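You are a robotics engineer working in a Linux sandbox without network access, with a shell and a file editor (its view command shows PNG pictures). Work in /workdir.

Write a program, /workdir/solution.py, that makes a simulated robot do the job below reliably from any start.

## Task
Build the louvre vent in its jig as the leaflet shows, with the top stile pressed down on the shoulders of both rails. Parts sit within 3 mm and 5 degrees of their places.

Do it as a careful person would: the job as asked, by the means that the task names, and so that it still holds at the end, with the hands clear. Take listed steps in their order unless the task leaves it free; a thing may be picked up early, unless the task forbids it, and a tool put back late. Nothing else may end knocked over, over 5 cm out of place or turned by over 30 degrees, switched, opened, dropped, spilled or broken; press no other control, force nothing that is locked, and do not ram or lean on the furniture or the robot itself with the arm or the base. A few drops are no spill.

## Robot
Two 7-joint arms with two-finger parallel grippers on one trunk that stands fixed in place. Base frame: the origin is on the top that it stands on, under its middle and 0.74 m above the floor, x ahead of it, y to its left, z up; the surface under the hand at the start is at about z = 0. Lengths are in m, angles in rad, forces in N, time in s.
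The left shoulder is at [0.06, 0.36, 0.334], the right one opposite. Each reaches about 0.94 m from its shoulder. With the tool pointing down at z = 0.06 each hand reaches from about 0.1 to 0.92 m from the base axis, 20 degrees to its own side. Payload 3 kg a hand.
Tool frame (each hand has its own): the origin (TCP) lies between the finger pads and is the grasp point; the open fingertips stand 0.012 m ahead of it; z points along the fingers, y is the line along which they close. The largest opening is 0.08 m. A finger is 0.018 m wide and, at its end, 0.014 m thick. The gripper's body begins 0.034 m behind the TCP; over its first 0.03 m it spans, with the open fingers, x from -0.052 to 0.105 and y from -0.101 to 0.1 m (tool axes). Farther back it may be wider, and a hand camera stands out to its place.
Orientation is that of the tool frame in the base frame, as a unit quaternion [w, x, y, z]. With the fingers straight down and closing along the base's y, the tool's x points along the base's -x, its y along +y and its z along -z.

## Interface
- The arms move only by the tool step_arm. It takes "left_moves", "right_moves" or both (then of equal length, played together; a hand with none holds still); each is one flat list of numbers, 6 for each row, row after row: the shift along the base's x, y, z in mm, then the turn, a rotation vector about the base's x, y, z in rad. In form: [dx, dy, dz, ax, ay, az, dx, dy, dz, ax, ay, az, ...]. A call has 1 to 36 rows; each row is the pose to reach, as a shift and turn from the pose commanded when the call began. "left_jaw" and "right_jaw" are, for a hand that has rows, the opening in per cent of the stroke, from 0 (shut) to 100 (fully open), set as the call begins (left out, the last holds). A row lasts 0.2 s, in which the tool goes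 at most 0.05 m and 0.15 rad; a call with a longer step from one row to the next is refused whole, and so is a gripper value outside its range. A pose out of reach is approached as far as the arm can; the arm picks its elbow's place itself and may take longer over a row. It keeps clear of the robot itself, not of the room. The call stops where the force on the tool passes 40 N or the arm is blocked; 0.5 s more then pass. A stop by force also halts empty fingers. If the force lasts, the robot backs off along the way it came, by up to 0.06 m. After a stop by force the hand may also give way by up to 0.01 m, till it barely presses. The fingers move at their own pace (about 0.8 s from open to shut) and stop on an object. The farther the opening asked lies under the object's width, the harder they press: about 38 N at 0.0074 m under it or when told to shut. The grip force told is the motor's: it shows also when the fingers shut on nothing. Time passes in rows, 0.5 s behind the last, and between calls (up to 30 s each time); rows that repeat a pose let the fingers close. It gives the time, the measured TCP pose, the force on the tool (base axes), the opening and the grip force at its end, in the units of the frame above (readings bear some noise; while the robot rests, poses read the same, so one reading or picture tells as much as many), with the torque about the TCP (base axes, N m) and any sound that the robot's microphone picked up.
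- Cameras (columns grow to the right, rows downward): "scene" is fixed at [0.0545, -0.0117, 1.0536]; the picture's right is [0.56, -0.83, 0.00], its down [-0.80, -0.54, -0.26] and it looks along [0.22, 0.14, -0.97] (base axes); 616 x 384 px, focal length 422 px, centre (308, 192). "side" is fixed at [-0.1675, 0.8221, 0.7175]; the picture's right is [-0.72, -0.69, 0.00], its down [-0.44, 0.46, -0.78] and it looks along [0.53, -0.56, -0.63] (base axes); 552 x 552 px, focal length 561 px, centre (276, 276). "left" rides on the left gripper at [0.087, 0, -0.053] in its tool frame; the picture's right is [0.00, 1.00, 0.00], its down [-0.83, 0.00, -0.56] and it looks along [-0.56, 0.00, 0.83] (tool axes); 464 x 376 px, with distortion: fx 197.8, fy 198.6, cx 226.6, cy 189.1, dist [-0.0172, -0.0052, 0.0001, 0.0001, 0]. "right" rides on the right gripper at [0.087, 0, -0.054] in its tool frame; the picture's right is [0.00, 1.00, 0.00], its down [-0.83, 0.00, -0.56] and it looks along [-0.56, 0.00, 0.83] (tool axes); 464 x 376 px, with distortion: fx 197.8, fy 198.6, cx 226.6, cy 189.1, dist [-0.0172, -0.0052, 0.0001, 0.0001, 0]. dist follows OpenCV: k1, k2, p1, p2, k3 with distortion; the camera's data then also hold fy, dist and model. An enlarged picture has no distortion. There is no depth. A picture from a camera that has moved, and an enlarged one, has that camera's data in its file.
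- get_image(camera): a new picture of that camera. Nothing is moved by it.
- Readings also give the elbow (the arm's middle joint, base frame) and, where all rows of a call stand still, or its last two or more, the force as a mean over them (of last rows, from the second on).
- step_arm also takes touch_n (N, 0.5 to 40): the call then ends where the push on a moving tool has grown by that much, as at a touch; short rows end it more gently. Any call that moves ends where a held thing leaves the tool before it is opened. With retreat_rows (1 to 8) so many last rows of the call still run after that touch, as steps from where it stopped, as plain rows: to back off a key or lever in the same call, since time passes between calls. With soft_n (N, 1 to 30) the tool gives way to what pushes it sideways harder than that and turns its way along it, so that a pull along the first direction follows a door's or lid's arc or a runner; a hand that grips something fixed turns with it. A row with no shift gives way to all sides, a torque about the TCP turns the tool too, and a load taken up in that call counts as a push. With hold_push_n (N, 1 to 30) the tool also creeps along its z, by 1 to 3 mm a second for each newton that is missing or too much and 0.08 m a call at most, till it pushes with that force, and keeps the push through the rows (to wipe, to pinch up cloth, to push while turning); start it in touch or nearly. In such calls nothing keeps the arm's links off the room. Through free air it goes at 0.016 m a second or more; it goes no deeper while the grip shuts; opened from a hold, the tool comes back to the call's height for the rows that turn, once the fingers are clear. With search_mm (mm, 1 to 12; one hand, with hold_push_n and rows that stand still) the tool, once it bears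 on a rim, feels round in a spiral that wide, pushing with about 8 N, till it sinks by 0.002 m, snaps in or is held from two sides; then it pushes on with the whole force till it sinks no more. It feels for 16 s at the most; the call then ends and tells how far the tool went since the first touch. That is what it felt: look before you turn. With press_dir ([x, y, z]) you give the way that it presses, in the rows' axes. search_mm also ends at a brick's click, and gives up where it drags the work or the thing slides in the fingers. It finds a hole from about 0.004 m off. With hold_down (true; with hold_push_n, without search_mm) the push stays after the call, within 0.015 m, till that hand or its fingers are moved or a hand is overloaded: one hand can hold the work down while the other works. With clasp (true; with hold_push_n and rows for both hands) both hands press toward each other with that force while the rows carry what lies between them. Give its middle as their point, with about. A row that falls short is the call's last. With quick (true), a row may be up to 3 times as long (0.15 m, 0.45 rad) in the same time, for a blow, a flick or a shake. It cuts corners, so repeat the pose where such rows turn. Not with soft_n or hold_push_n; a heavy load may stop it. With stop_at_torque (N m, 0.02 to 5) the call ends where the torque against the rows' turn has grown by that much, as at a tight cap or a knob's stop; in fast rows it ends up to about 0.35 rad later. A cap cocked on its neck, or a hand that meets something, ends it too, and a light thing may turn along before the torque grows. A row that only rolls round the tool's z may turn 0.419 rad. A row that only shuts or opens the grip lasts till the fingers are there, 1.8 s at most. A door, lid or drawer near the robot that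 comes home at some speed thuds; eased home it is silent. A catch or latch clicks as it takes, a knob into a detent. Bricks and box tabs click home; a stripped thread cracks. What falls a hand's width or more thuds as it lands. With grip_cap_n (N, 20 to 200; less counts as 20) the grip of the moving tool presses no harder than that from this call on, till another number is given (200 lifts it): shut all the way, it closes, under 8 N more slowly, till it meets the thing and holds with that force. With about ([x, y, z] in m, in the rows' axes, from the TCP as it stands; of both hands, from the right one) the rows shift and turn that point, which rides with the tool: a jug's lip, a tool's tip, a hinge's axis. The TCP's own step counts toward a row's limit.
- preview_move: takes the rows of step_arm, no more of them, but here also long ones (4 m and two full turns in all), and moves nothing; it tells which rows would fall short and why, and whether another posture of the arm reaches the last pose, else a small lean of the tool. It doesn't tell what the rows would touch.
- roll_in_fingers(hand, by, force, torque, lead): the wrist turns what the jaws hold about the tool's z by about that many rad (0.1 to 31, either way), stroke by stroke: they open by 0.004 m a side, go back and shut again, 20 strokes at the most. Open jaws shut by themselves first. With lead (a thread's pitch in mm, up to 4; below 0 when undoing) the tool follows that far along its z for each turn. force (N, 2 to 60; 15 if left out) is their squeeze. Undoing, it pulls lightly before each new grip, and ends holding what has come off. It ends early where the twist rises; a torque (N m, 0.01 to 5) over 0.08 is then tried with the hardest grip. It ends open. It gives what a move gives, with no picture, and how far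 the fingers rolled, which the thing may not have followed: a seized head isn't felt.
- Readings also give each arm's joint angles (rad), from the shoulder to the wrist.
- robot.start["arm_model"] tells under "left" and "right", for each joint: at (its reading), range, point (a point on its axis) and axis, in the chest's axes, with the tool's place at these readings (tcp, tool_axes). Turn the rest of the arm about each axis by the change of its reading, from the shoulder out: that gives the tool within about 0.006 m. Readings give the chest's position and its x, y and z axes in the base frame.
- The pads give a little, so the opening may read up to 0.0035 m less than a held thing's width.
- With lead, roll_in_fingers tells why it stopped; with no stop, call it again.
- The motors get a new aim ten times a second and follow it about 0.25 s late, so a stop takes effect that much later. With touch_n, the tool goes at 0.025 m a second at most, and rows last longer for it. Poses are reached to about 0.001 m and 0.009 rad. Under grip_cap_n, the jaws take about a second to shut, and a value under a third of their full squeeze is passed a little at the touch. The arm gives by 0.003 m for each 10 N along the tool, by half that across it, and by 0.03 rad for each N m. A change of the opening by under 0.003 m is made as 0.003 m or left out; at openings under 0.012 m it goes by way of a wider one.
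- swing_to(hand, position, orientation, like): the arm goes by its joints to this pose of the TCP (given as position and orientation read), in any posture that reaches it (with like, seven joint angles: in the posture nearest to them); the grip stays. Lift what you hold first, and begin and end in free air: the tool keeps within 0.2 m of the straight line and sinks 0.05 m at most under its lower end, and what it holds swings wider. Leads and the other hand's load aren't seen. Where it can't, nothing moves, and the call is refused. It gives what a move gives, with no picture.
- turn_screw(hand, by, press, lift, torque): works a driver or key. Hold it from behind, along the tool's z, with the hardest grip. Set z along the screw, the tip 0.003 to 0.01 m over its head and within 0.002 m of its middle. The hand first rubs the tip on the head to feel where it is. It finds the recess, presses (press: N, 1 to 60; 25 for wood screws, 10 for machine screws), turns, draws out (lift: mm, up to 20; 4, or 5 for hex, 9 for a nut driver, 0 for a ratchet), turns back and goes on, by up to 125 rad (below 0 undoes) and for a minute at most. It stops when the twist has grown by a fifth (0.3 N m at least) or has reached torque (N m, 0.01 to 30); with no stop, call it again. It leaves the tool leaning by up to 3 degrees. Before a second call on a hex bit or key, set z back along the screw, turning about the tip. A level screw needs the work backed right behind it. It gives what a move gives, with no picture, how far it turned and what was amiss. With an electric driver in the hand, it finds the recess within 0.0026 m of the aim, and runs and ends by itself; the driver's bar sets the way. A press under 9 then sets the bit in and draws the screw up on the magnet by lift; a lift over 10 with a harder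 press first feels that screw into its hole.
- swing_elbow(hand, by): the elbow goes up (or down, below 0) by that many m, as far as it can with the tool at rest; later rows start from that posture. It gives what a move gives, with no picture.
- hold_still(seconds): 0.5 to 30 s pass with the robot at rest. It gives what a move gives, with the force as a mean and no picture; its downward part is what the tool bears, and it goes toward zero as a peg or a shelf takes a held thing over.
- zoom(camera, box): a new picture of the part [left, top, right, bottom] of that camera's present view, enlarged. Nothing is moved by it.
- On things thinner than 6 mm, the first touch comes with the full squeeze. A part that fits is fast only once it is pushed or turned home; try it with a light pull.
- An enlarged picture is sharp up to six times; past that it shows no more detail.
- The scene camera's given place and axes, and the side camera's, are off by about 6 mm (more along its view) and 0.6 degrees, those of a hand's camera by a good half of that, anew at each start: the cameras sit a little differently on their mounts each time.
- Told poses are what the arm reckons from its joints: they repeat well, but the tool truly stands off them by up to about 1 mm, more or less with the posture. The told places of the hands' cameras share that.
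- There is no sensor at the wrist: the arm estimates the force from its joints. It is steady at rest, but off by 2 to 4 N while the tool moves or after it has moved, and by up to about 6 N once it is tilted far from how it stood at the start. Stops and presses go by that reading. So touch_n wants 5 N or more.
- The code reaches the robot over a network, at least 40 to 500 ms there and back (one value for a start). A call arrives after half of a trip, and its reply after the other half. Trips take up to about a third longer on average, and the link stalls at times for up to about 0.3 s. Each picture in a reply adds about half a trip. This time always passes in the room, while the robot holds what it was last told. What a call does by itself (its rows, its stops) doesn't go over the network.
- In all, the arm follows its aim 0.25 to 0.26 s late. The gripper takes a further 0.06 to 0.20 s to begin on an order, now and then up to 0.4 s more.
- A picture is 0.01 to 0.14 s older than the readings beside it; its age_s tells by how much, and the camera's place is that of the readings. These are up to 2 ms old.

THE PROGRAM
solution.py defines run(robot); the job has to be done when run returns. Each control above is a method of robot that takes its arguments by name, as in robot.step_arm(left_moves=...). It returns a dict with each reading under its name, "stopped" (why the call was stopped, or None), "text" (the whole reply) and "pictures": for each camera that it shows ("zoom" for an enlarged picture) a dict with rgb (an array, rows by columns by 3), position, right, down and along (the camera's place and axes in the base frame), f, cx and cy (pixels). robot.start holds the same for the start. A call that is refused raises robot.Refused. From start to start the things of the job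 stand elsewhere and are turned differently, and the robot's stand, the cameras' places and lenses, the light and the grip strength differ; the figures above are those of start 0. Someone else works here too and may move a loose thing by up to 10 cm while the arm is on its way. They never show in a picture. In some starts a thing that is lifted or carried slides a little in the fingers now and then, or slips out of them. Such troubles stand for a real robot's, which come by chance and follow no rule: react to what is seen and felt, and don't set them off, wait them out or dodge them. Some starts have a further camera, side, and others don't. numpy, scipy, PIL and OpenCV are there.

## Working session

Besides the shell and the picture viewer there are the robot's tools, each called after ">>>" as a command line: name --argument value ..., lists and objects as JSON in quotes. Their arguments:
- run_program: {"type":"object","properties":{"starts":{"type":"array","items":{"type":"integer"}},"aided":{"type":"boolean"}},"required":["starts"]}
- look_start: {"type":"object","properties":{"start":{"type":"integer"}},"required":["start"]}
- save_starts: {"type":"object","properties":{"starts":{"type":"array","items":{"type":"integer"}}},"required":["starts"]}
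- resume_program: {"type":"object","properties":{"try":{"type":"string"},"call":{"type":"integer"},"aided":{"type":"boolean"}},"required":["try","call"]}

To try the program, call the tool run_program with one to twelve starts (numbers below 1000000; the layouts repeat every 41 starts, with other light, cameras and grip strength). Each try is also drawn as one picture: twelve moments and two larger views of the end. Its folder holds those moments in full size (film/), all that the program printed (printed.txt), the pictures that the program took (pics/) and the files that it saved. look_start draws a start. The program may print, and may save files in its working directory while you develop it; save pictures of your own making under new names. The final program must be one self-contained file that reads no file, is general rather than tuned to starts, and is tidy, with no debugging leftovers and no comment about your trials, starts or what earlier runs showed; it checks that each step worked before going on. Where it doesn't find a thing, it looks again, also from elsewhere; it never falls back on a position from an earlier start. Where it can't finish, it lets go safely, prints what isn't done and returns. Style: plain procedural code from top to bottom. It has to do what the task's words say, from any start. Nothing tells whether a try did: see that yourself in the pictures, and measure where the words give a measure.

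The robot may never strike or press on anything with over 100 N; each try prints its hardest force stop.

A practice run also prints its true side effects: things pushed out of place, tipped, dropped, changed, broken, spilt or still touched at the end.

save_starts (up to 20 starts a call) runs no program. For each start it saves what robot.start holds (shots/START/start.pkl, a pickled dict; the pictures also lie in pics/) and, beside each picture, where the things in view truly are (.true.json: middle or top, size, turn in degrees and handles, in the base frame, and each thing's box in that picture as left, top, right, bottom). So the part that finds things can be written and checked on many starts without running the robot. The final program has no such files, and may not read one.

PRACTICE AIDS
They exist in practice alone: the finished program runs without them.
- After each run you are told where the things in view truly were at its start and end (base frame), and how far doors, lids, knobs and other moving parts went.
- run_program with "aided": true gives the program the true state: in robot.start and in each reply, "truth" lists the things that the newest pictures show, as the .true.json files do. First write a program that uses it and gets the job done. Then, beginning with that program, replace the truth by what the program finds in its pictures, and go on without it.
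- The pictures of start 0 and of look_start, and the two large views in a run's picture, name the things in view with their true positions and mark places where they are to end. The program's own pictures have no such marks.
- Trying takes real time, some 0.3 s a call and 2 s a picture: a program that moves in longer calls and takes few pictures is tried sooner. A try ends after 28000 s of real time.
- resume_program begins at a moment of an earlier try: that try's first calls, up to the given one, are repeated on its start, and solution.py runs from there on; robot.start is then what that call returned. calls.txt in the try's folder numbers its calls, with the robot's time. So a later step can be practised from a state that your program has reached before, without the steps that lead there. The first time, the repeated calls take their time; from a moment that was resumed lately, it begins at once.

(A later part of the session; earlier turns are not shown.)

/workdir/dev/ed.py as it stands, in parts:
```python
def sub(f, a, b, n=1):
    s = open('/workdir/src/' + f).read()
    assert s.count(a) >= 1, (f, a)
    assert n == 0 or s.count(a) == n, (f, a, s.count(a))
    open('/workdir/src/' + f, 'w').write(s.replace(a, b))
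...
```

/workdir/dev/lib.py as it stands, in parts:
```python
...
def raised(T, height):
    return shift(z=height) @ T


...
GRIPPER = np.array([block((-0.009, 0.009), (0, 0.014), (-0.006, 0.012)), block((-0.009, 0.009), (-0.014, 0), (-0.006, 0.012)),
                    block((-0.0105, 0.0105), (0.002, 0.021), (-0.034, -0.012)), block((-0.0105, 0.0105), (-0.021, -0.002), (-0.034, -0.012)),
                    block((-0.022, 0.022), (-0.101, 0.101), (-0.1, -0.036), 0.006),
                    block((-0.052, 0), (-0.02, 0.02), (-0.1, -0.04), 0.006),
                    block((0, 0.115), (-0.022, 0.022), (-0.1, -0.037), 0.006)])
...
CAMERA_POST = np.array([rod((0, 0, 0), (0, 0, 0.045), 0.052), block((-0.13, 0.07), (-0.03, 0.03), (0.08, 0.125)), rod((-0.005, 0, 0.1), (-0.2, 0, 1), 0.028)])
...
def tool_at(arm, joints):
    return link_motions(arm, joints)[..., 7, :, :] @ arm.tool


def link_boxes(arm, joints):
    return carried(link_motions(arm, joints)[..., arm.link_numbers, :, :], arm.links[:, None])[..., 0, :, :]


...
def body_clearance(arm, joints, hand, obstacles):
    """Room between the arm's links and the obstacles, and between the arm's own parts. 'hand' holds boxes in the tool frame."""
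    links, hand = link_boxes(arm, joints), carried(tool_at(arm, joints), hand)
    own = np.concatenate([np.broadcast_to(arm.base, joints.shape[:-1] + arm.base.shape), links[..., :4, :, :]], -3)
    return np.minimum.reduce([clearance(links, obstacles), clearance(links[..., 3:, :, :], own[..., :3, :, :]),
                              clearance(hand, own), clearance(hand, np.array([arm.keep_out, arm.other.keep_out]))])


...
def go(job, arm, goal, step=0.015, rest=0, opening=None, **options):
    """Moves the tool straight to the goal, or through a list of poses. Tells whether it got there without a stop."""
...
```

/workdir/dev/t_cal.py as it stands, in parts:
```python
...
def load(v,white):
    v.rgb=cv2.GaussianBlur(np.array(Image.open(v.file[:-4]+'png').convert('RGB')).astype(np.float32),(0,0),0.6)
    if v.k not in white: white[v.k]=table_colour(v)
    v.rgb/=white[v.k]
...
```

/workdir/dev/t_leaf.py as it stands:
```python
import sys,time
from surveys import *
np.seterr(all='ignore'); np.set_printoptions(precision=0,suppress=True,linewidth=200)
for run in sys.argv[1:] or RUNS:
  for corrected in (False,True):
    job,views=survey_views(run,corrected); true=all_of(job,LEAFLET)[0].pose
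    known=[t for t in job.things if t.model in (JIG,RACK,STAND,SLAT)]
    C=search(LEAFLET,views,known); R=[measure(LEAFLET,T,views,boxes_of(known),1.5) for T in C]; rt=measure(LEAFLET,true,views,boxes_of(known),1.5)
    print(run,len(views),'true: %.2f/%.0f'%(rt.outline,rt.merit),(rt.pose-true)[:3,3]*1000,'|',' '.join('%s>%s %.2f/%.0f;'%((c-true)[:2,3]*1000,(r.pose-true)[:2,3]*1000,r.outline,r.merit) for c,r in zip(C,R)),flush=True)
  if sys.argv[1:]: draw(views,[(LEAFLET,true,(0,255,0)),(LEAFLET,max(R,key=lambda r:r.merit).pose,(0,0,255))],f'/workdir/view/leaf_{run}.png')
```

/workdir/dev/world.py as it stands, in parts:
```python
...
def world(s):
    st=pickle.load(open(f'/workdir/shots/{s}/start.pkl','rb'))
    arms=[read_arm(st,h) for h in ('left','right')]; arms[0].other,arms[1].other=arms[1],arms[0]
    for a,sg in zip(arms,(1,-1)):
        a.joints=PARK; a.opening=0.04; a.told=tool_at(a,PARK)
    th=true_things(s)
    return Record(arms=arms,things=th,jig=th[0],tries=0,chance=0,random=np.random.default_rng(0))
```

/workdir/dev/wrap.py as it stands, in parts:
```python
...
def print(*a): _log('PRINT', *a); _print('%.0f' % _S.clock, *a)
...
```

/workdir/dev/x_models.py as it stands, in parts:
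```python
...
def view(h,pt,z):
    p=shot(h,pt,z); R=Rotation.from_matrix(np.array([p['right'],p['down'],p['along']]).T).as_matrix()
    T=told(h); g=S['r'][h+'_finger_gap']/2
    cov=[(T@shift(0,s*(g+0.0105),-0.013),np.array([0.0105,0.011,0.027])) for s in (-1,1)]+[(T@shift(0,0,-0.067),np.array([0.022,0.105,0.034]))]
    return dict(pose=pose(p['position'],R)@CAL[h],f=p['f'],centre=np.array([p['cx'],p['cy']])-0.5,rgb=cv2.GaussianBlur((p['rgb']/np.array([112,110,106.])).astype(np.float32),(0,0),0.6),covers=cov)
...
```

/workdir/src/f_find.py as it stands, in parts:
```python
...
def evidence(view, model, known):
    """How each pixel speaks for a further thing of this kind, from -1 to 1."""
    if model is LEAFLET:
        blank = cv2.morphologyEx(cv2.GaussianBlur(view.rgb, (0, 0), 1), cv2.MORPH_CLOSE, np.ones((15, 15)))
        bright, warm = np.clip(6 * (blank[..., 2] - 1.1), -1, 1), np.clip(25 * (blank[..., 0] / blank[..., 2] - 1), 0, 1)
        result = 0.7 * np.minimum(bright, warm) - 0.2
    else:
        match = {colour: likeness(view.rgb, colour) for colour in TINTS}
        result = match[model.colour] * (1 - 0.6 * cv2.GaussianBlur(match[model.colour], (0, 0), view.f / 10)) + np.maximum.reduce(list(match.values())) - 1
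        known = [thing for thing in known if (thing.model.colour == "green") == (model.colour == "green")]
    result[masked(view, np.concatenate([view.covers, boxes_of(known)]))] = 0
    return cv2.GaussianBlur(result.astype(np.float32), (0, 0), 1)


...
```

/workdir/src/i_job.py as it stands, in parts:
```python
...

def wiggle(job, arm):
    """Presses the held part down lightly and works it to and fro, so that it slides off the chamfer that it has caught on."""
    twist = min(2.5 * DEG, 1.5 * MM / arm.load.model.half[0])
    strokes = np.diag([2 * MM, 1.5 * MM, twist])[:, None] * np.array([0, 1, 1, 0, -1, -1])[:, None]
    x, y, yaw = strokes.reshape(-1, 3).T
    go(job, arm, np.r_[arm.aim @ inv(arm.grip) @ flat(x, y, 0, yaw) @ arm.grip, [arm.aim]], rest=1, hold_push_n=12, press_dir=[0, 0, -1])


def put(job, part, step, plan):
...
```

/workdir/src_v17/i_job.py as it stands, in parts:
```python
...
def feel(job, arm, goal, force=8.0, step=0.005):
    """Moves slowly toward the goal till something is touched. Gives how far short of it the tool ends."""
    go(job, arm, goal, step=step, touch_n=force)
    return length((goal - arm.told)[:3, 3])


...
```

>>> resume_program --try "025_start67" --call 94 --aided true

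```text
start 67: the program ran to its end; ended at 238 s after 9 calls; force stops 0; side effects: vent stile0 is still touched; picture: runs/028_start67/film.png
truly, at the start (base frame, m): slotted stile middle [0.366, -0.024, 0.012], turned -83.0 degrees; slotted stile middle [0.436, -0.071, 0.012], turned -89.0 degrees; vent rail middle [0.449, 0.247, 0.017], turned 144.0 degrees; vent rail middle [0.286, 0.379, 0.017], turned -7.0 degrees; louvre slat middle [0.318, -0.246, 0.085], turned 0.0 degrees; louvre slat middle [0.318, -0.298, 0.085], turned 0.0 degrees; louvre slat middle [0.318, -0.354, 0.085], turned 0.0 degrees; louvre slat middle [0.402, -0.25, 0.085], turned 0.0 degrees; louvre slat middle [0.402, -0.298, 0.085], turned 0.0 degrees; louvre slat middle [0.402, -0.35, 0.085], turned 0.0 degrees; leaflet middle [0.628, 0.11, 0.133], turned -90.0 degrees
truly, at the end (base frame, m): slotted stile middle [0.285, 0.0, 0.024], turned -90.0 degrees; slotted stile middle [0.436, -0.071, 0.012], turned -89.0 degrees; vent rail middle [0.449, 0.247, 0.017], turned 144.0 degrees; vent rail middle [0.286, 0.379, 0.017], turned -7.0 degrees; louvre slat middle [0.318, -0.246, 0.085], turned 0.0 degrees; louvre slat middle [0.318, -0.298, 0.085], turned 0.0 degrees; louvre slat middle [0.318, -0.354, 0.085], turned 0.0 degrees; louvre slat middle [0.402, -0.25, 0.085], turned 0.0 degrees; louvre slat middle [0.402, -0.298, 0.085], turned 0.0 degrees; louvre slat middle [0.402, -0.35, 0.085], turned 0.0 degrees; leaflet middle [0.628, 0.11, 0.133], turned -90.0 degrees
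start 229.5 [285.1   0.5  37.8] [-0.001, 0.707, -0.707, 0.0] [-0.7, -2.1, 8.6] [-0.38, -0.03, -0.04] 0.0336  [0.285, 0.0, 0.024] -90.0 0
up 231.1 [285.    0.5  38.2] [0.001, -0.707, 0.708, 0.0] [-0.2, 1.0, -1.2] [-0.27, 0.12, 0.02] 0.0336  [0.285, 0.0, 0.025] -90.0 0
feel 233.1 [285.1   0.5  37.5] [-0.001, 0.707, -0.707, 0.0] [-1.3, 1.7, 0.5] [-0.51, 0.05, -0.12] 0.0336  the force on the tool changed by as much as was asked; the  [0.285, 0.0, 0.024] -90.0 0
feel 235.2 [285.    0.3  37.2] [0.001, -0.707, 0.708, 0.0] [-0.2, 0.9, 2.5] [-0.4, 0.21, -0.12] 0.034  the force on the tool changed by as much as was asked; the  [0.285, 0.0, 0.024] -90.0 0
feel 237.6 [285.2   0.5  36.1] [0.001, -0.707, 0.708, 0.001] [-0.6, 0.3, 2.5] [-0.27, -0.05, -0.05] 0.0336  the force on the tool changed by as much as was asked; the  [0.285, 0.0, 0.024] -90.0 0
```

```bash
cd /workdir; cat runs/028_start67/printed.txt; grep -h " press " runs/02[0-5]_*/log.txt | sed 's/  */ /g' | cut -d' ' -f3- | tr '\n' ';'
```

```text
start 229.5 [285.1   0.5  37.8] [-0.001, 0.707, -0.707, 0.0] [-0.7, -2.1, 8.6] [-0.38, -0.03, -0.04] 0.0336  [0.285, 0.0, 0.024] -90.0 0
up 231.1 [285.    0.5  38.2] [0.001, -0.707, 0.708, 0.0] [-0.2, 1.0, -1.2] [-0.27, 0.12, 0.02] 0.0336  [0.285, 0.0, 0.025] -90.0 0
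feel 233.1 [285.1   0.5  37.5] [-0.001, 0.707, -0.707, 0.0] [-1.3, 1.7, 0.5] [-0.51, 0.05, -0.12] 0.0336  the force on the tool changed by as much as was asked; the  [0.285, 0.0, 0.024] -90.0 0
feel 235.2 [285.    0.3  37.2] [0.001, -0.707, 0.708, 0.0] [-0.2, 0.9, 2.5] [-0.4, 0.21, -0.12] 0.034  the force on the tool changed by as much as was asked; the  [0.285, 0.0, 0.024] -90.0 0
feel 237.6 [285.2   0.5  36.1] [0.001, -0.707, 0.708, 0.001] [-0.6, 0.3, 2.5] [-0.27, -0.05, -0.05] 0.0336  the force on the tool changed by as much as was asked; the  [0.285, 0.0, 0.024] -90.0 0
press stile proud 0.5;press stile proud -0.0;press stile proud 0.6;stile proud 0.4;press stile proud 0.4;stile proud 1.8;press stile proud 0.5;stile proud 0.5;press stile proud 0.2;press stile proud 0.5;press stile proud 0.2;stile proud -0.4;press stile proud 0.4;press stile proud -0.1;press stile proud 0.0;stile proud -0.3;press stile proud 0.3;press stile proud -0.1;stile proud 0.1;press stile proud 0.3;press stile proud 0.4;press stile proud 0.1;press stile proud 0.3;press stile proud 0.2;press stile proud 0.8;press stile proud 0.1;press stile proud 0.3;press stile proud 0.6;
```

```bash
cd /workdir; PYTHONPATH=dev python3 - <<'E'
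from ed import *
sub('f_find.py','''        bright, warm = np.clip(6 * (blank[..., 2] - 1.1), -1, 1), np.clip(25 * (blank[..., 0] / blank[..., 2] - 1), 0, 1)
        result = 0.7 * np.minimum(bright, warm) - 0.2
''','''        printed = 13 * cv2.GaussianBlur(np.float32(view.rgb[..., 2] < 0.75 * blank[..., 2]), (0, 0), 11)
        bright, warm = 6 * (blank[..., 2] - 0.8), 25 * (blank[..., 0] / blank[..., 2] - 1)
        result = np.clip(np.minimum.reduce([printed, bright, warm]), 0, 1) - 0.35
''')
sub('i_job.py','''rest=1, hold_push_n=12, press_dir=[0, 0, -1])
''','''rest=1, hold_push_n=12, press_dir=[0, 0, -1])
    go(job, arm, raised(arm.aim, 0.005))
''')
sub('i_job.py','''                wiggle(job, arm)
                feel(job, arm, raised(goal, -0.009), 18, 0.002)
''','''                wiggle(job, arm)
                feel(job, arm, raised(goal, -0.009), 15, 0.002)
''')
E
./build.sh; cd dev; OMP_NUM_THREADS=1 python3 - <<'E'
from world import *
np.set_printoptions(precision=2,suppress=True,linewidth=200)
job=world(18)
import glob
for f in glob.glob('/workdir/runs/02[2-5]*/refused.pkl'):
  for r in pickle.load(open(f,'rb')):
    arm=job.arms[r['arm']=='right']
    print(f,r['arm'],r['t'],r['q0'],r['like'],r['other'],r['text'][:50]); w=tool_at(arm,np.linspace(r['q0'],r['like'],6)); print(w[:,:3,3])
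    print(body_clearance(arm,np.linspace(r['q0'],r['like'],6),GRIPPER,np.r_[CAMERA_POST,link_boxes(arm.other,r['other'])]))
E
(OMP_NUM_THREADS=1 python3 t_leaf.py > leaf_out2.txt 2>&1 &)
```

```text
/workdir/runs/025_start59/refused.pkl right 272.4 [-0.25 -0.32 -0.    2.22 -0.15  1.85 -0.25] [ 0.12 -1.19 -0.03  2.38 -0.59  1.38 -0.34] [ 0.82 -1.18 -0.87  2.12 -0.42  1.96 -1.42] it found no way there; nothing moved
[[ 0.36 -0.47  0.4 ]
 [ 0.37 -0.47  0.44]
 [ 0.37 -0.47  0.49]
 [ 0.36 -0.46  0.54]
 [ 0.34 -0.45  0.59]
 [ 0.31 -0.45  0.64]]
[0.02 0.03 0.03 0.03 0.03 0.03]
```

```bash
cd /workdir/dev; sleep 420; cut -c1-170 leaf_out2.txt; tail -8 plan_d.txt | cut -c1-250
```

```text
020_start0 6 true: 0.82/81 [ 4. -4.  1.] | [ 1. -1.]>[ 5. -4.] 0.82/81; [ 60. -17.]>[72. -1.] 0.44/10; [ 27. -69.]>[14. -9.] 0.41/14; [100.  31.]>[106.  27.] 0.48/20;
020_start0 6 true: 0.95/104 [ 2. -1. -1.] | [2. 2.]>[ 2. -1.] 0.95/104; [ 61. -12.]>[70.  5.] 0.38/9; [ 20. -53.]>[ 2. -1.] 0.96/103; [105.  48.]>[102.  30.] 0.42/16;
020_start16 6 true: 0.98/174 [ 1. -1.  2.] | [ 1. -6.]>[ 1. -1.] 0.98/174; [39.  9.]>[33.  8.] 0.32/12; [ 22. -41.]>[ 1. -1.] 0.98/173; [ 50. -16.]>[67. 39.] 0.33/12;
020_start16 6 true: 0.98/185 [ 3. -0.  1.] | [ 3. -9.]>[3. 0.] 0.98/185; [ 6. 26.]>[ 3. -0.] 0.98/185; [ 31. -21.]>[14. 37.] 0.34/20; [ 52. -11.]>[65. 27.] 0.35/19;
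020_start22 6 true: 0.72/109 [-1.  2. -1.] | [ 5. -9.]>[-1.  3.] 0.71/108; [ 29. -25.]>[14. 15.] 0.31/17; [46. 26.]>[51. 28.] 0.39/21; [65.  1.]>[62.  2.] 0.28/6;
020_start22 6 true: 0.97/165 [4. 1. 2.] | [ 3. -9.]>[4. 1.] 0.97/164; [ 5. 23.]>[4. 0.] 0.97/164; [ 36. -13.]>[ 31. -11.] 0.36/15; [ 27. -46.]>[5. 1.] 0.96/164;
020_start8 6 true: 0.98/120 [1. 1. 4.] | [ 0. -8.]>[1. 0.] 0.98/120; [ 15. -36.]>[1. 1.] 0.98/120; [-17.  15.]>[-23.  -3.] 0.52/48; [18. 62.]>[33. 98.] 0.36/14;
020_start8 6 true: 0.97/131 [2. 0. 2.] | [ 0. -8.]>[2. 1.] 0.97/131; [-17.  14.]>[-23.  -5.] 0.49/49; [ 19. -64.]>[2. 0.] 0.97/131; [ 8. 44.]>[-3.  7.] 0.39/12;
021_start16 6 true: 0.98/181 [ 1. -1.  3.] | [ 2. -4.]>[ 1. -1.] 0.98/181; [42. -7.]>[35. 10.] 0.30/13; [ 51. -13.]>[47. -7.] 0.31/8; [68. 31.]>[65. 32.] 0.34/14;
021_start16 6 true: 0.99/186 [3. 0. 1.] | [ 2. -9.]>[3. 0.] 0.99/186; [ 6. 36.]>[3. 0.] 0.99/186; [ 31. -13.]>[28.  7.] 0.35/21; [51. -9.]>[66. 31.] 0.31/14;
021_start22 6 true: 0.68/104 [-1.  3. -0.] | [ 5. -8.]>[-1.  3.] 0.67/104; [35. 16.]>[36. -5.] 0.35/16; [ 49. -10.]>[ 68. -70.] 0.27/3; [ 58. -11.]>[75. 54.] 0.34/17;
021_start22 6 true: 0.95/153 [4. 1. 2.] | [ 6. -6.]>[4. 1.] 0.95/153; [34. -9.]>[29.  7.] 0.36/15; [62.  8.]>[52. -9.] 0.35/6; [92.  1.]>[102.  27.] 0.32/7;
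021_start27 6 true: 0.81/119 [ 0. -8.  2.] | [ 3. -4.]>[ 1. -9.] 0.81/118; [33. -5.]>[35. -5.] 0.36/22; [63.  4.]>[ 70. -17.] 0.34/16; [ 9. 43.]>[ 0. -8.] 0.83/123;
021_start27 6 true: 0.99/154 [2. 0. 2.] | [  2. -12.]>[2. 0.] 0.99/154; [31.  0.]>[ 31. -20.] 0.40/20; [83. 14.]>[89.  1.] 0.38/16; [17. 44.]>[17. 65.] 0.34/7;
021_start8 6 true: 0.98/121 [1. 1. 4.] | [ 1. -7.]>[1. 0.] 0.98/121; [ 20. -45.]>[2. 0.] 0.98/120; [-11.  37.]>[-22.   1.] 0.51/37; [18. 57.]>[15. 60.] 0.39/18;
021_start8 6 true: 0.98/132 [2. 1. 2.] | [-0. -8.]>[1. 1.] 0.98/133; [ 6. 28.]>[2. 1.] 0.98/132; [ 18. -62.]>[2. 1.] 0.98/132; [ 65. -22.]>[77. 14.] 0.38/11;
022_start42 6 true: 0.97/94 [-3. -2. -2.] | [ -9. -10.]>[-5. -3.] 0.92/91; [-3. 18.]>[-4. -3.] 0.95/93; [59. -2.]>[66. 16.] 0.41/9; [17. 77.]>[31. 90.] 0.43/18;
022_start42 6 true: 0.98/83 [ 1. -0. -1.] | [-3. -8.]>[1. 1.] 0.98/83; [ 6. 19.]>[1. 0.] 0.98/83; [ 31. -59.]>[14. -3.] 0.54/17; [63. -7.]>[81. 32.] 0.39/8;
022_start43 6 true: 0.95/101 [-0. -1.  0.] | [-5. -1.]>[-1. -1.] 0.94/103; [25. -7.]>[24. -4.] 0.43/13; [ 62. -17.]>[74. 23.] 0.40/14;
022_start43 6 true: 0.95/92 [ 1. -0. -2.] | [ 3. -4.]>[ 1. -1.] 0.95/92; [ 73. -19.]>[91. 13.] 0.49/13; [ -7. -41.]>[-20. -26.] 0.30/6;
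022_start44 6 true: 0.89/76 [ 3.  0. -2.] | [  5. -14.]>[3. 1.] 0.89/77; [ 4. 30.]>[2. 0.] 0.89/76; [21. 58.]>[-3.  9.] 0.43/12; [74. 20.]>[61.  9.] 0.34/8;
022_start44 6 true: 0.93/66 [ 2. -0. -0.] | [  8. -17.]>[ 2. -0.] 0.93/66; [ 9. 29.]>[ 2. -1.] 0.93/66; [ 19. -52.]>[ 33. -87.] 0.36/7; [ 56. -93.]>[ 31. -65.] 0.42/16;
022_start45 6 true: 0.95/91 [ 1. -3.  3.] | [  4. -12.]>[ 2. -3.] 0.95/91; [13. 49.]>[ 2. -3.] 0.95/91; [91. 19.]>[80. 38.] 0.33/12; [115.   1.]>[115. -18.] 0.41/13;
022_start45 6 true: 0.95/114 [-0. -2.  3.] | [  1. -10.]>[ 0. -2.] 0.95/114; [-14.  28.]>[-29.  -6.] 0.45/34; [26. 81.]>[ 47. 116.] 0.36/11; [82. 30.]>[83. 32.] 0.36/12;
022_start47 6 true: 0.96/104 [1. 1. 2.] | [-1.  9.]>[1. 1.] 0.96/104; [ 12. -19.]>[3. 0.] 0.90/106; [65. -4.]>[67. -5.] 0.33/7; [ 40. -80.]>[ 22. -26.] 0.36/13;
022_start47 6 true: 0.96/118 [0. 1. 1.] | [1. 8.]>[0. 1.] 0.96/119; [ 16. -23.]>[1. 1.] 0.97/119; [60. -2.]>[60. -1.] 0.35/8; [ 34. -66.]>[ 22. -27.] 0.36/14;
022_start48 6 true: 0.94/74 [-2. -5. -3.] | [ -0. -13.]>[-2. -6.] 0.94/75; [ 30. -56.]>[ 19. -17.] 0.48/11; [11. 32.]>[ 7. 15.] 0.43/11; [-32. -23.]>[-42.  -4.] 0.48/23;
022_start48 6 true: 0.98/103 [ 0. -0.  1.] | [ 2. -8.]>[0. 0.] 0.98/103; [ 0. 25.]>[0. 0.] 0.98/103; [-36.  -8.]>[-50.  28.] 0.46/31; [-17. -33.]>[-29. -14.] 0.47/18;
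022_start51 6 true: 0.89/88 [ 1.  0. -0.] | [  2. -10.]>[1. 1.] 0.89/88; [ 27. -33.]>[18.  6.] 0.38/22; [36. -4.]>[38. -4.] 0.40/16; [13. 37.]>[34. 95.] 0.36/9;
022_start51 6 true: 0.97/96 [ 1. -1.  0.] | [ 1. -9.]>[ 1. -1.] 0.97/95; [-8. 48.]>[-27.  -7.] 0.45/27; [22. 60.]>[40. 95.] 0.40/18; [ 97. -20.]>[151.   5.] 0.37/8;
022_start52 6 true: 0.77/152 [1. 2. 4.] | [ 4. -9.]>[1. 2.] 0.77/153; [ 30. -28.]>[3. 3.] 0.73/115; [ 4. 32.]>[1. 2.] 0.77/152; [44.  8.]>[47. -8.] 0.40/28;
022_start52 6 true: 0.98/184 [3. 3. 2.] | [ 3. -8.]>[3. 3.] 0.98/184; [ 4. 31.]>[3. 3.] 0.98/184; [46. 15.]>[51. -5.] 0.36/18; [79. 45.]>[89. 32.] 0.32/13;
022_start55 6 true: 0.81/70 [-2.  0.  0.] | [ 1. -7.]>[-2. -0.] 0.81/70; [ 2. 37.]>[-3.  0.] 0.81/70; [77. 15.]>[86. 30.] 0.30/5; [ 51. -92.]>[ 36. -55.] 0.35/12;
022_start55 6 true: 0.98/83 [ 0.  1. -0.] | [-3. -8.]>[0. 0.] 0.98/82; [ 24. -20.]>[21. -1.] 0.48/16; [ 5. 35.]>[0. 1.] 0.98/83; [35.  8.]>[36.  7.] 0.48/11;
022_start56 6 true: 0.94/147 [ 3.  1. -3.] | [-0. -9.]>[3. 0.] 0.95/146; [ 53. -13.]>[66. 30.] 0.35/17; [81. -4.]>[80. -3.] 0.33/14; [ 67. -47.]>[ 72. -65.] 0.33/13;
022_start56 6 true: 0.98/174 [ 2. -0.  2.] | [ -0. -10.]>[ 2. -1.] 0.98/175; [ 31. -13.]>[33.  6.] 0.42/24; [ 44. -11.]>[35.  8.] 0.35/19; [ 64. -10.]>[84. 28.] 0.36/17;
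022_start58 6 true: 0.94/80 [ 2.  0. -2.] | [ -5. -10.]>[1. 1.] 0.88/80; [13. 29.]>[2. 1.] 0.95/81; [ 23. -28.]>[ 20. -11.] 0.49/15; [ 65. -12.]>[ 67. -10.] 0.41/10;
022_start58 6 true: 0.97/68 [ 2. -2. -2.] | [-1. -8.]>[ 2. -1.] 0.97/68; [17. 42.]>[8. 4.] 0.66/23; [ 64. -11.]>[72.  4.] 0.45/9;
022_start68 6 true: 0.89/126 [ 2. -1.  2.] | [  3. -11.]>[ 2. -1.] 0.88/125; [65. 14.]>[76. -3.] 0.38/20; [60.  3.]>[63. -1.] 0.31/13; [19. 71.]>[ 7. 11.] 0.53/34;
022_start68 6 true: 0.97/156 [1. 1. 2.] | [  3. -11.]>[1. 1.] 0.97/155; [57. 24.]>[70. -8.] 0.36/19; [10. 46.]>[1. 1.] 0.97/155; [58.  4.]>[70. 18.] 0.33/19;
025_start43 6 true: 0.95/99 [-0. -1. -1.] | [-6. -2.]>[-1. -1.] 0.95/101; [ 68. -17.]>[ 60. -37.] 0.35/14; [101.  -1.]>[ 57. -41.] 0.40/14;
025_start43 6 true: 0.94/90 [ 1. -0. -2.] | [ 1. -5.]>[ 1. -1.] 0.95/90; [ 74. -20.]>[91. 12.] 0.46/14; [ -9. -42.]>[-25. -27.] 0.31/5;
025_start45 6 true: 0.93/91 [ 2. -3.  2.] | [ 4. -6.]>[ 2. -3.] 0.93/90; [ 35. -13.]>[31.  9.] 0.42/31; [13. 51.]>[ 1. -3.] 0.95/90; [64. 14.]>[66. 18.] 0.33/12;
025_start45 6 true: 0.96/114 [ 0. -1.  3.] | [  3. -10.]>[ 0. -2.] 0.97/114; [-7. 50.]>[-27.  -4.] 0.47/36; [80. 32.]>[82. 35.] 0.37/12; [-33. -43.]>[-52.  -6.] 0.31/10;
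025_start59 6 true: 0.84/97 [ 2. -1. -3.] | [ 6. -7.]>[ 2. -2.] 0.83/96; [ 5. 23.]>[ 2. -1.] 0.84/97; [ 3. 77.]>[ 2. 17.] 0.46/70; [78. 16.]>[67. -0.] 0.42/9;
025_start59 6 true: 0.86/104 [-0.  2. -2.] | [ 6. -6.]>[-0.  1.] 0.85/104; [44.  3.]>[ 61. -60.] 0.34/13; [11. 44.]>[22. 82.] 0.39/13; [ 47. -35.]>[30.  1.] 0.38/19;
025_start60 6 true: 0.98/96 [ 0. -1.  1.] | [-4. -9.]>[0. 0.] 0.97/96; [ 0. 22.]>[ 0. -0.] 0.98/96; [ 26. -25.]>[ 28. -22.] 0.47/15; [63.  1.]>[75. 32.] 0.32/11;
025_start60 6 true: 0.99/106 [ 1. -0.  1.] | [ -1. -11.]>[ 1. -0.] 0.99/106; [ 36. -24.]>[ 37. -28.] 0.45/18; [ 77. -10.]>[108.  41.] 0.36/8; [  75. -127.]>[ 114. -172.] 
025_start61 6 true: 0.84/56 [ 1.  4. -1.] | [  3. -11.]>[1. 5.] 0.86/55; [12. 28.]>[7. 8.] 0.64/25; [19. 54.]>[ 42. 110.] 0.38/10; [ 44. -74.]>[ 25. -41.] 0.46/16;
025_start61 6 true: 0.96/95 [-1.  1.  0.] | [-1. -7.]>[-1.  2.] 0.97/96; [ 16. -33.]>[  8. -13.] 0.47/22; [ 8. 42.]>[ 6. 41.] 0.51/15; [ 40. -23.]>[43.  3.] 0.34/12;
025_start62 6 true: 0.80/86 [2. 3. 1.] | [ 3. -8.]>[3. 4.] 0.81/87; [ 8. 33.]>[3. 4.] 0.85/87; [ 28. -21.]>[ 29. -19.] 0.51/17; [81.  3.]>[81.  1.] 0.32/6;
025_start62 6 true: 0.96/100 [2. 1. 1.] | [-2. -8.]>[2. 2.] 0.96/100; [ 25. -24.]>[22. -5.] 0.49/14; [80. -5.]>[99. 28.] 0.37/8; [55.  7.]>[ 65. -53.] 0.42/16;
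025_start64 6 true: 0.89/60 [ 1. -7.  0.] | [ -1. -13.]>[ 1. -6.] 0.92/61; [ 5. 25.]>[-0. -7.] 0.91/64; [  6. -41.]>[ 1. -7.] 0.87/60; [64. -9.]>[74. 10.] 0.40/8;
025_start64 6 true: 0.96/81 [ 1. -1. -1.] | [-1.  0.]>[ 1. -1.] 0.95/81; [ 7. 31.]>[ 1. -1.] 0.97/81; [ 24. -58.]>[ 7. -0.] 0.40/11; [67. -6.]>[79. 30.] 0.38/8;
025_start65 6 true: 0.89/78 [-1.  3.  1.] | [ 8. -3.]>[-0.  3.] 0.87/75; [11. 32.]>[0. 3.] 0.87/74; [ 21. -45.]>[7. 5.] 0.91/61; [65.  4.]>[75. 43.] 0.34/7;
025_start65 6 true: 0.96/103 [1. 2. 1.] | [ 2. -4.]>[1. 1.] 0.96/103; [ 22. -55.]>[1. 2.] 0.96/102; [32. -6.]>[34. 15.] 0.49/14; [12. 46.]>[-3.  8.] 0.39/14;
025_start66 6 true: 0.86/115 [4. 2. 0.] | [ 4. -6.]>[4. 3.] 0.85/116; [38.  2.]>[31. 14.] 0.42/28; [-2. 56.]>[4. 2.] 0.86/115; [76. 34.]>[96.  4.] 0.42/14;
025_start66 6 true: 0.97/132 [1. 1. 1.] | [-1. -8.]>[1. 1.] 0.97/132; [ 0. 34.]>[1. 1.] 0.97/132; [ 30. -12.]>[28. 11.] 0.43/26; [21. 65.]>[14. 64.] 0.38/11;
025_start67 6 true: 0.87/93 [ 0. -6. -2.] | [ 0. -4.]>[ 0. -6.] 0.87/93; [  6. -36.]>[ 0. -6.] 0.87/93; [ 38. -20.]>[35. -0.] 0.39/15; [60. -6.]>[75. 32.] 0.34/8;
025_start67 6 true: 0.97/108 [ 1. -0.  1.] | [ 1. -6.]>[ 1. -0.] 0.97/108; [ 18. -49.]>[ 1. -0.] 0.97/109; [68.  4.]>[69.  7.] 0.30/4; [96.  4.]>[ 89. -42.] 0.43/19;
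025_start69 6 true: 0.76/76 [ 1. -2. -4.] | [-0. -1.]>[3. 0.] 0.88/79; [ 68. -14.]>[ 61. -33.] 0.36/14; [89. 12.]>[ 49. -38.] 0.39/17;
025_start69 6 true: 0.93/94 [ 2.  0. -3.] | [-4. -4.]>[ 2. -0.] 0.93/94; [40. -8.]>[ 38. -26.] 0.40/17; [ 68. -18.]>[ 61. -37.] 0.33/12; [24. 91.]>[15. 78.] 0.34/9;
025_start70 6 true: 0.87/106 [ 0. -8. -0.] | [ -2. -11.]>[-0. -8.] 0.93/106; [66. -9.]>[74.  6.] 0.35/10;
025_start70 6 true: 0.98/111 [-0. -2.  1.] | [-3. -9.]>[-0. -1.] 0.98/112; [63. -3.]>[71. 13.] 0.32/7;
32 0 stile:r1  rail:lh8  rail:lh8  stile:(Dr [510. 127.]>[-37. -15.])r2 t34
33 0 stile:r2  rail:rh8  rail:lh6  stile:rh11 t15
34 0 stile:l2  rail:rh6  rail:lh6  stile:(Dl [490.   9.]>[-20.   0.])l2 t39
35 0 stile:r2  rail:lh7  rail:lh8  stile:rh10 t13
36 0 stile:l1  rail:lh6  rail:lh7  stile:(Dr [514. -33.]>[-37.  15.])l2 t36
37 0 stile:r1  rail:rh7  rail:lh6  stile:(Dl [515.  39.]>[-21.  21.])r1 t36
38 0 stile:r1  rail:lh6  rail:lh8  stile:r3 t11
39 0 stile:r2  rail:rh7  rail:lh9  stile:rh9 t15
```

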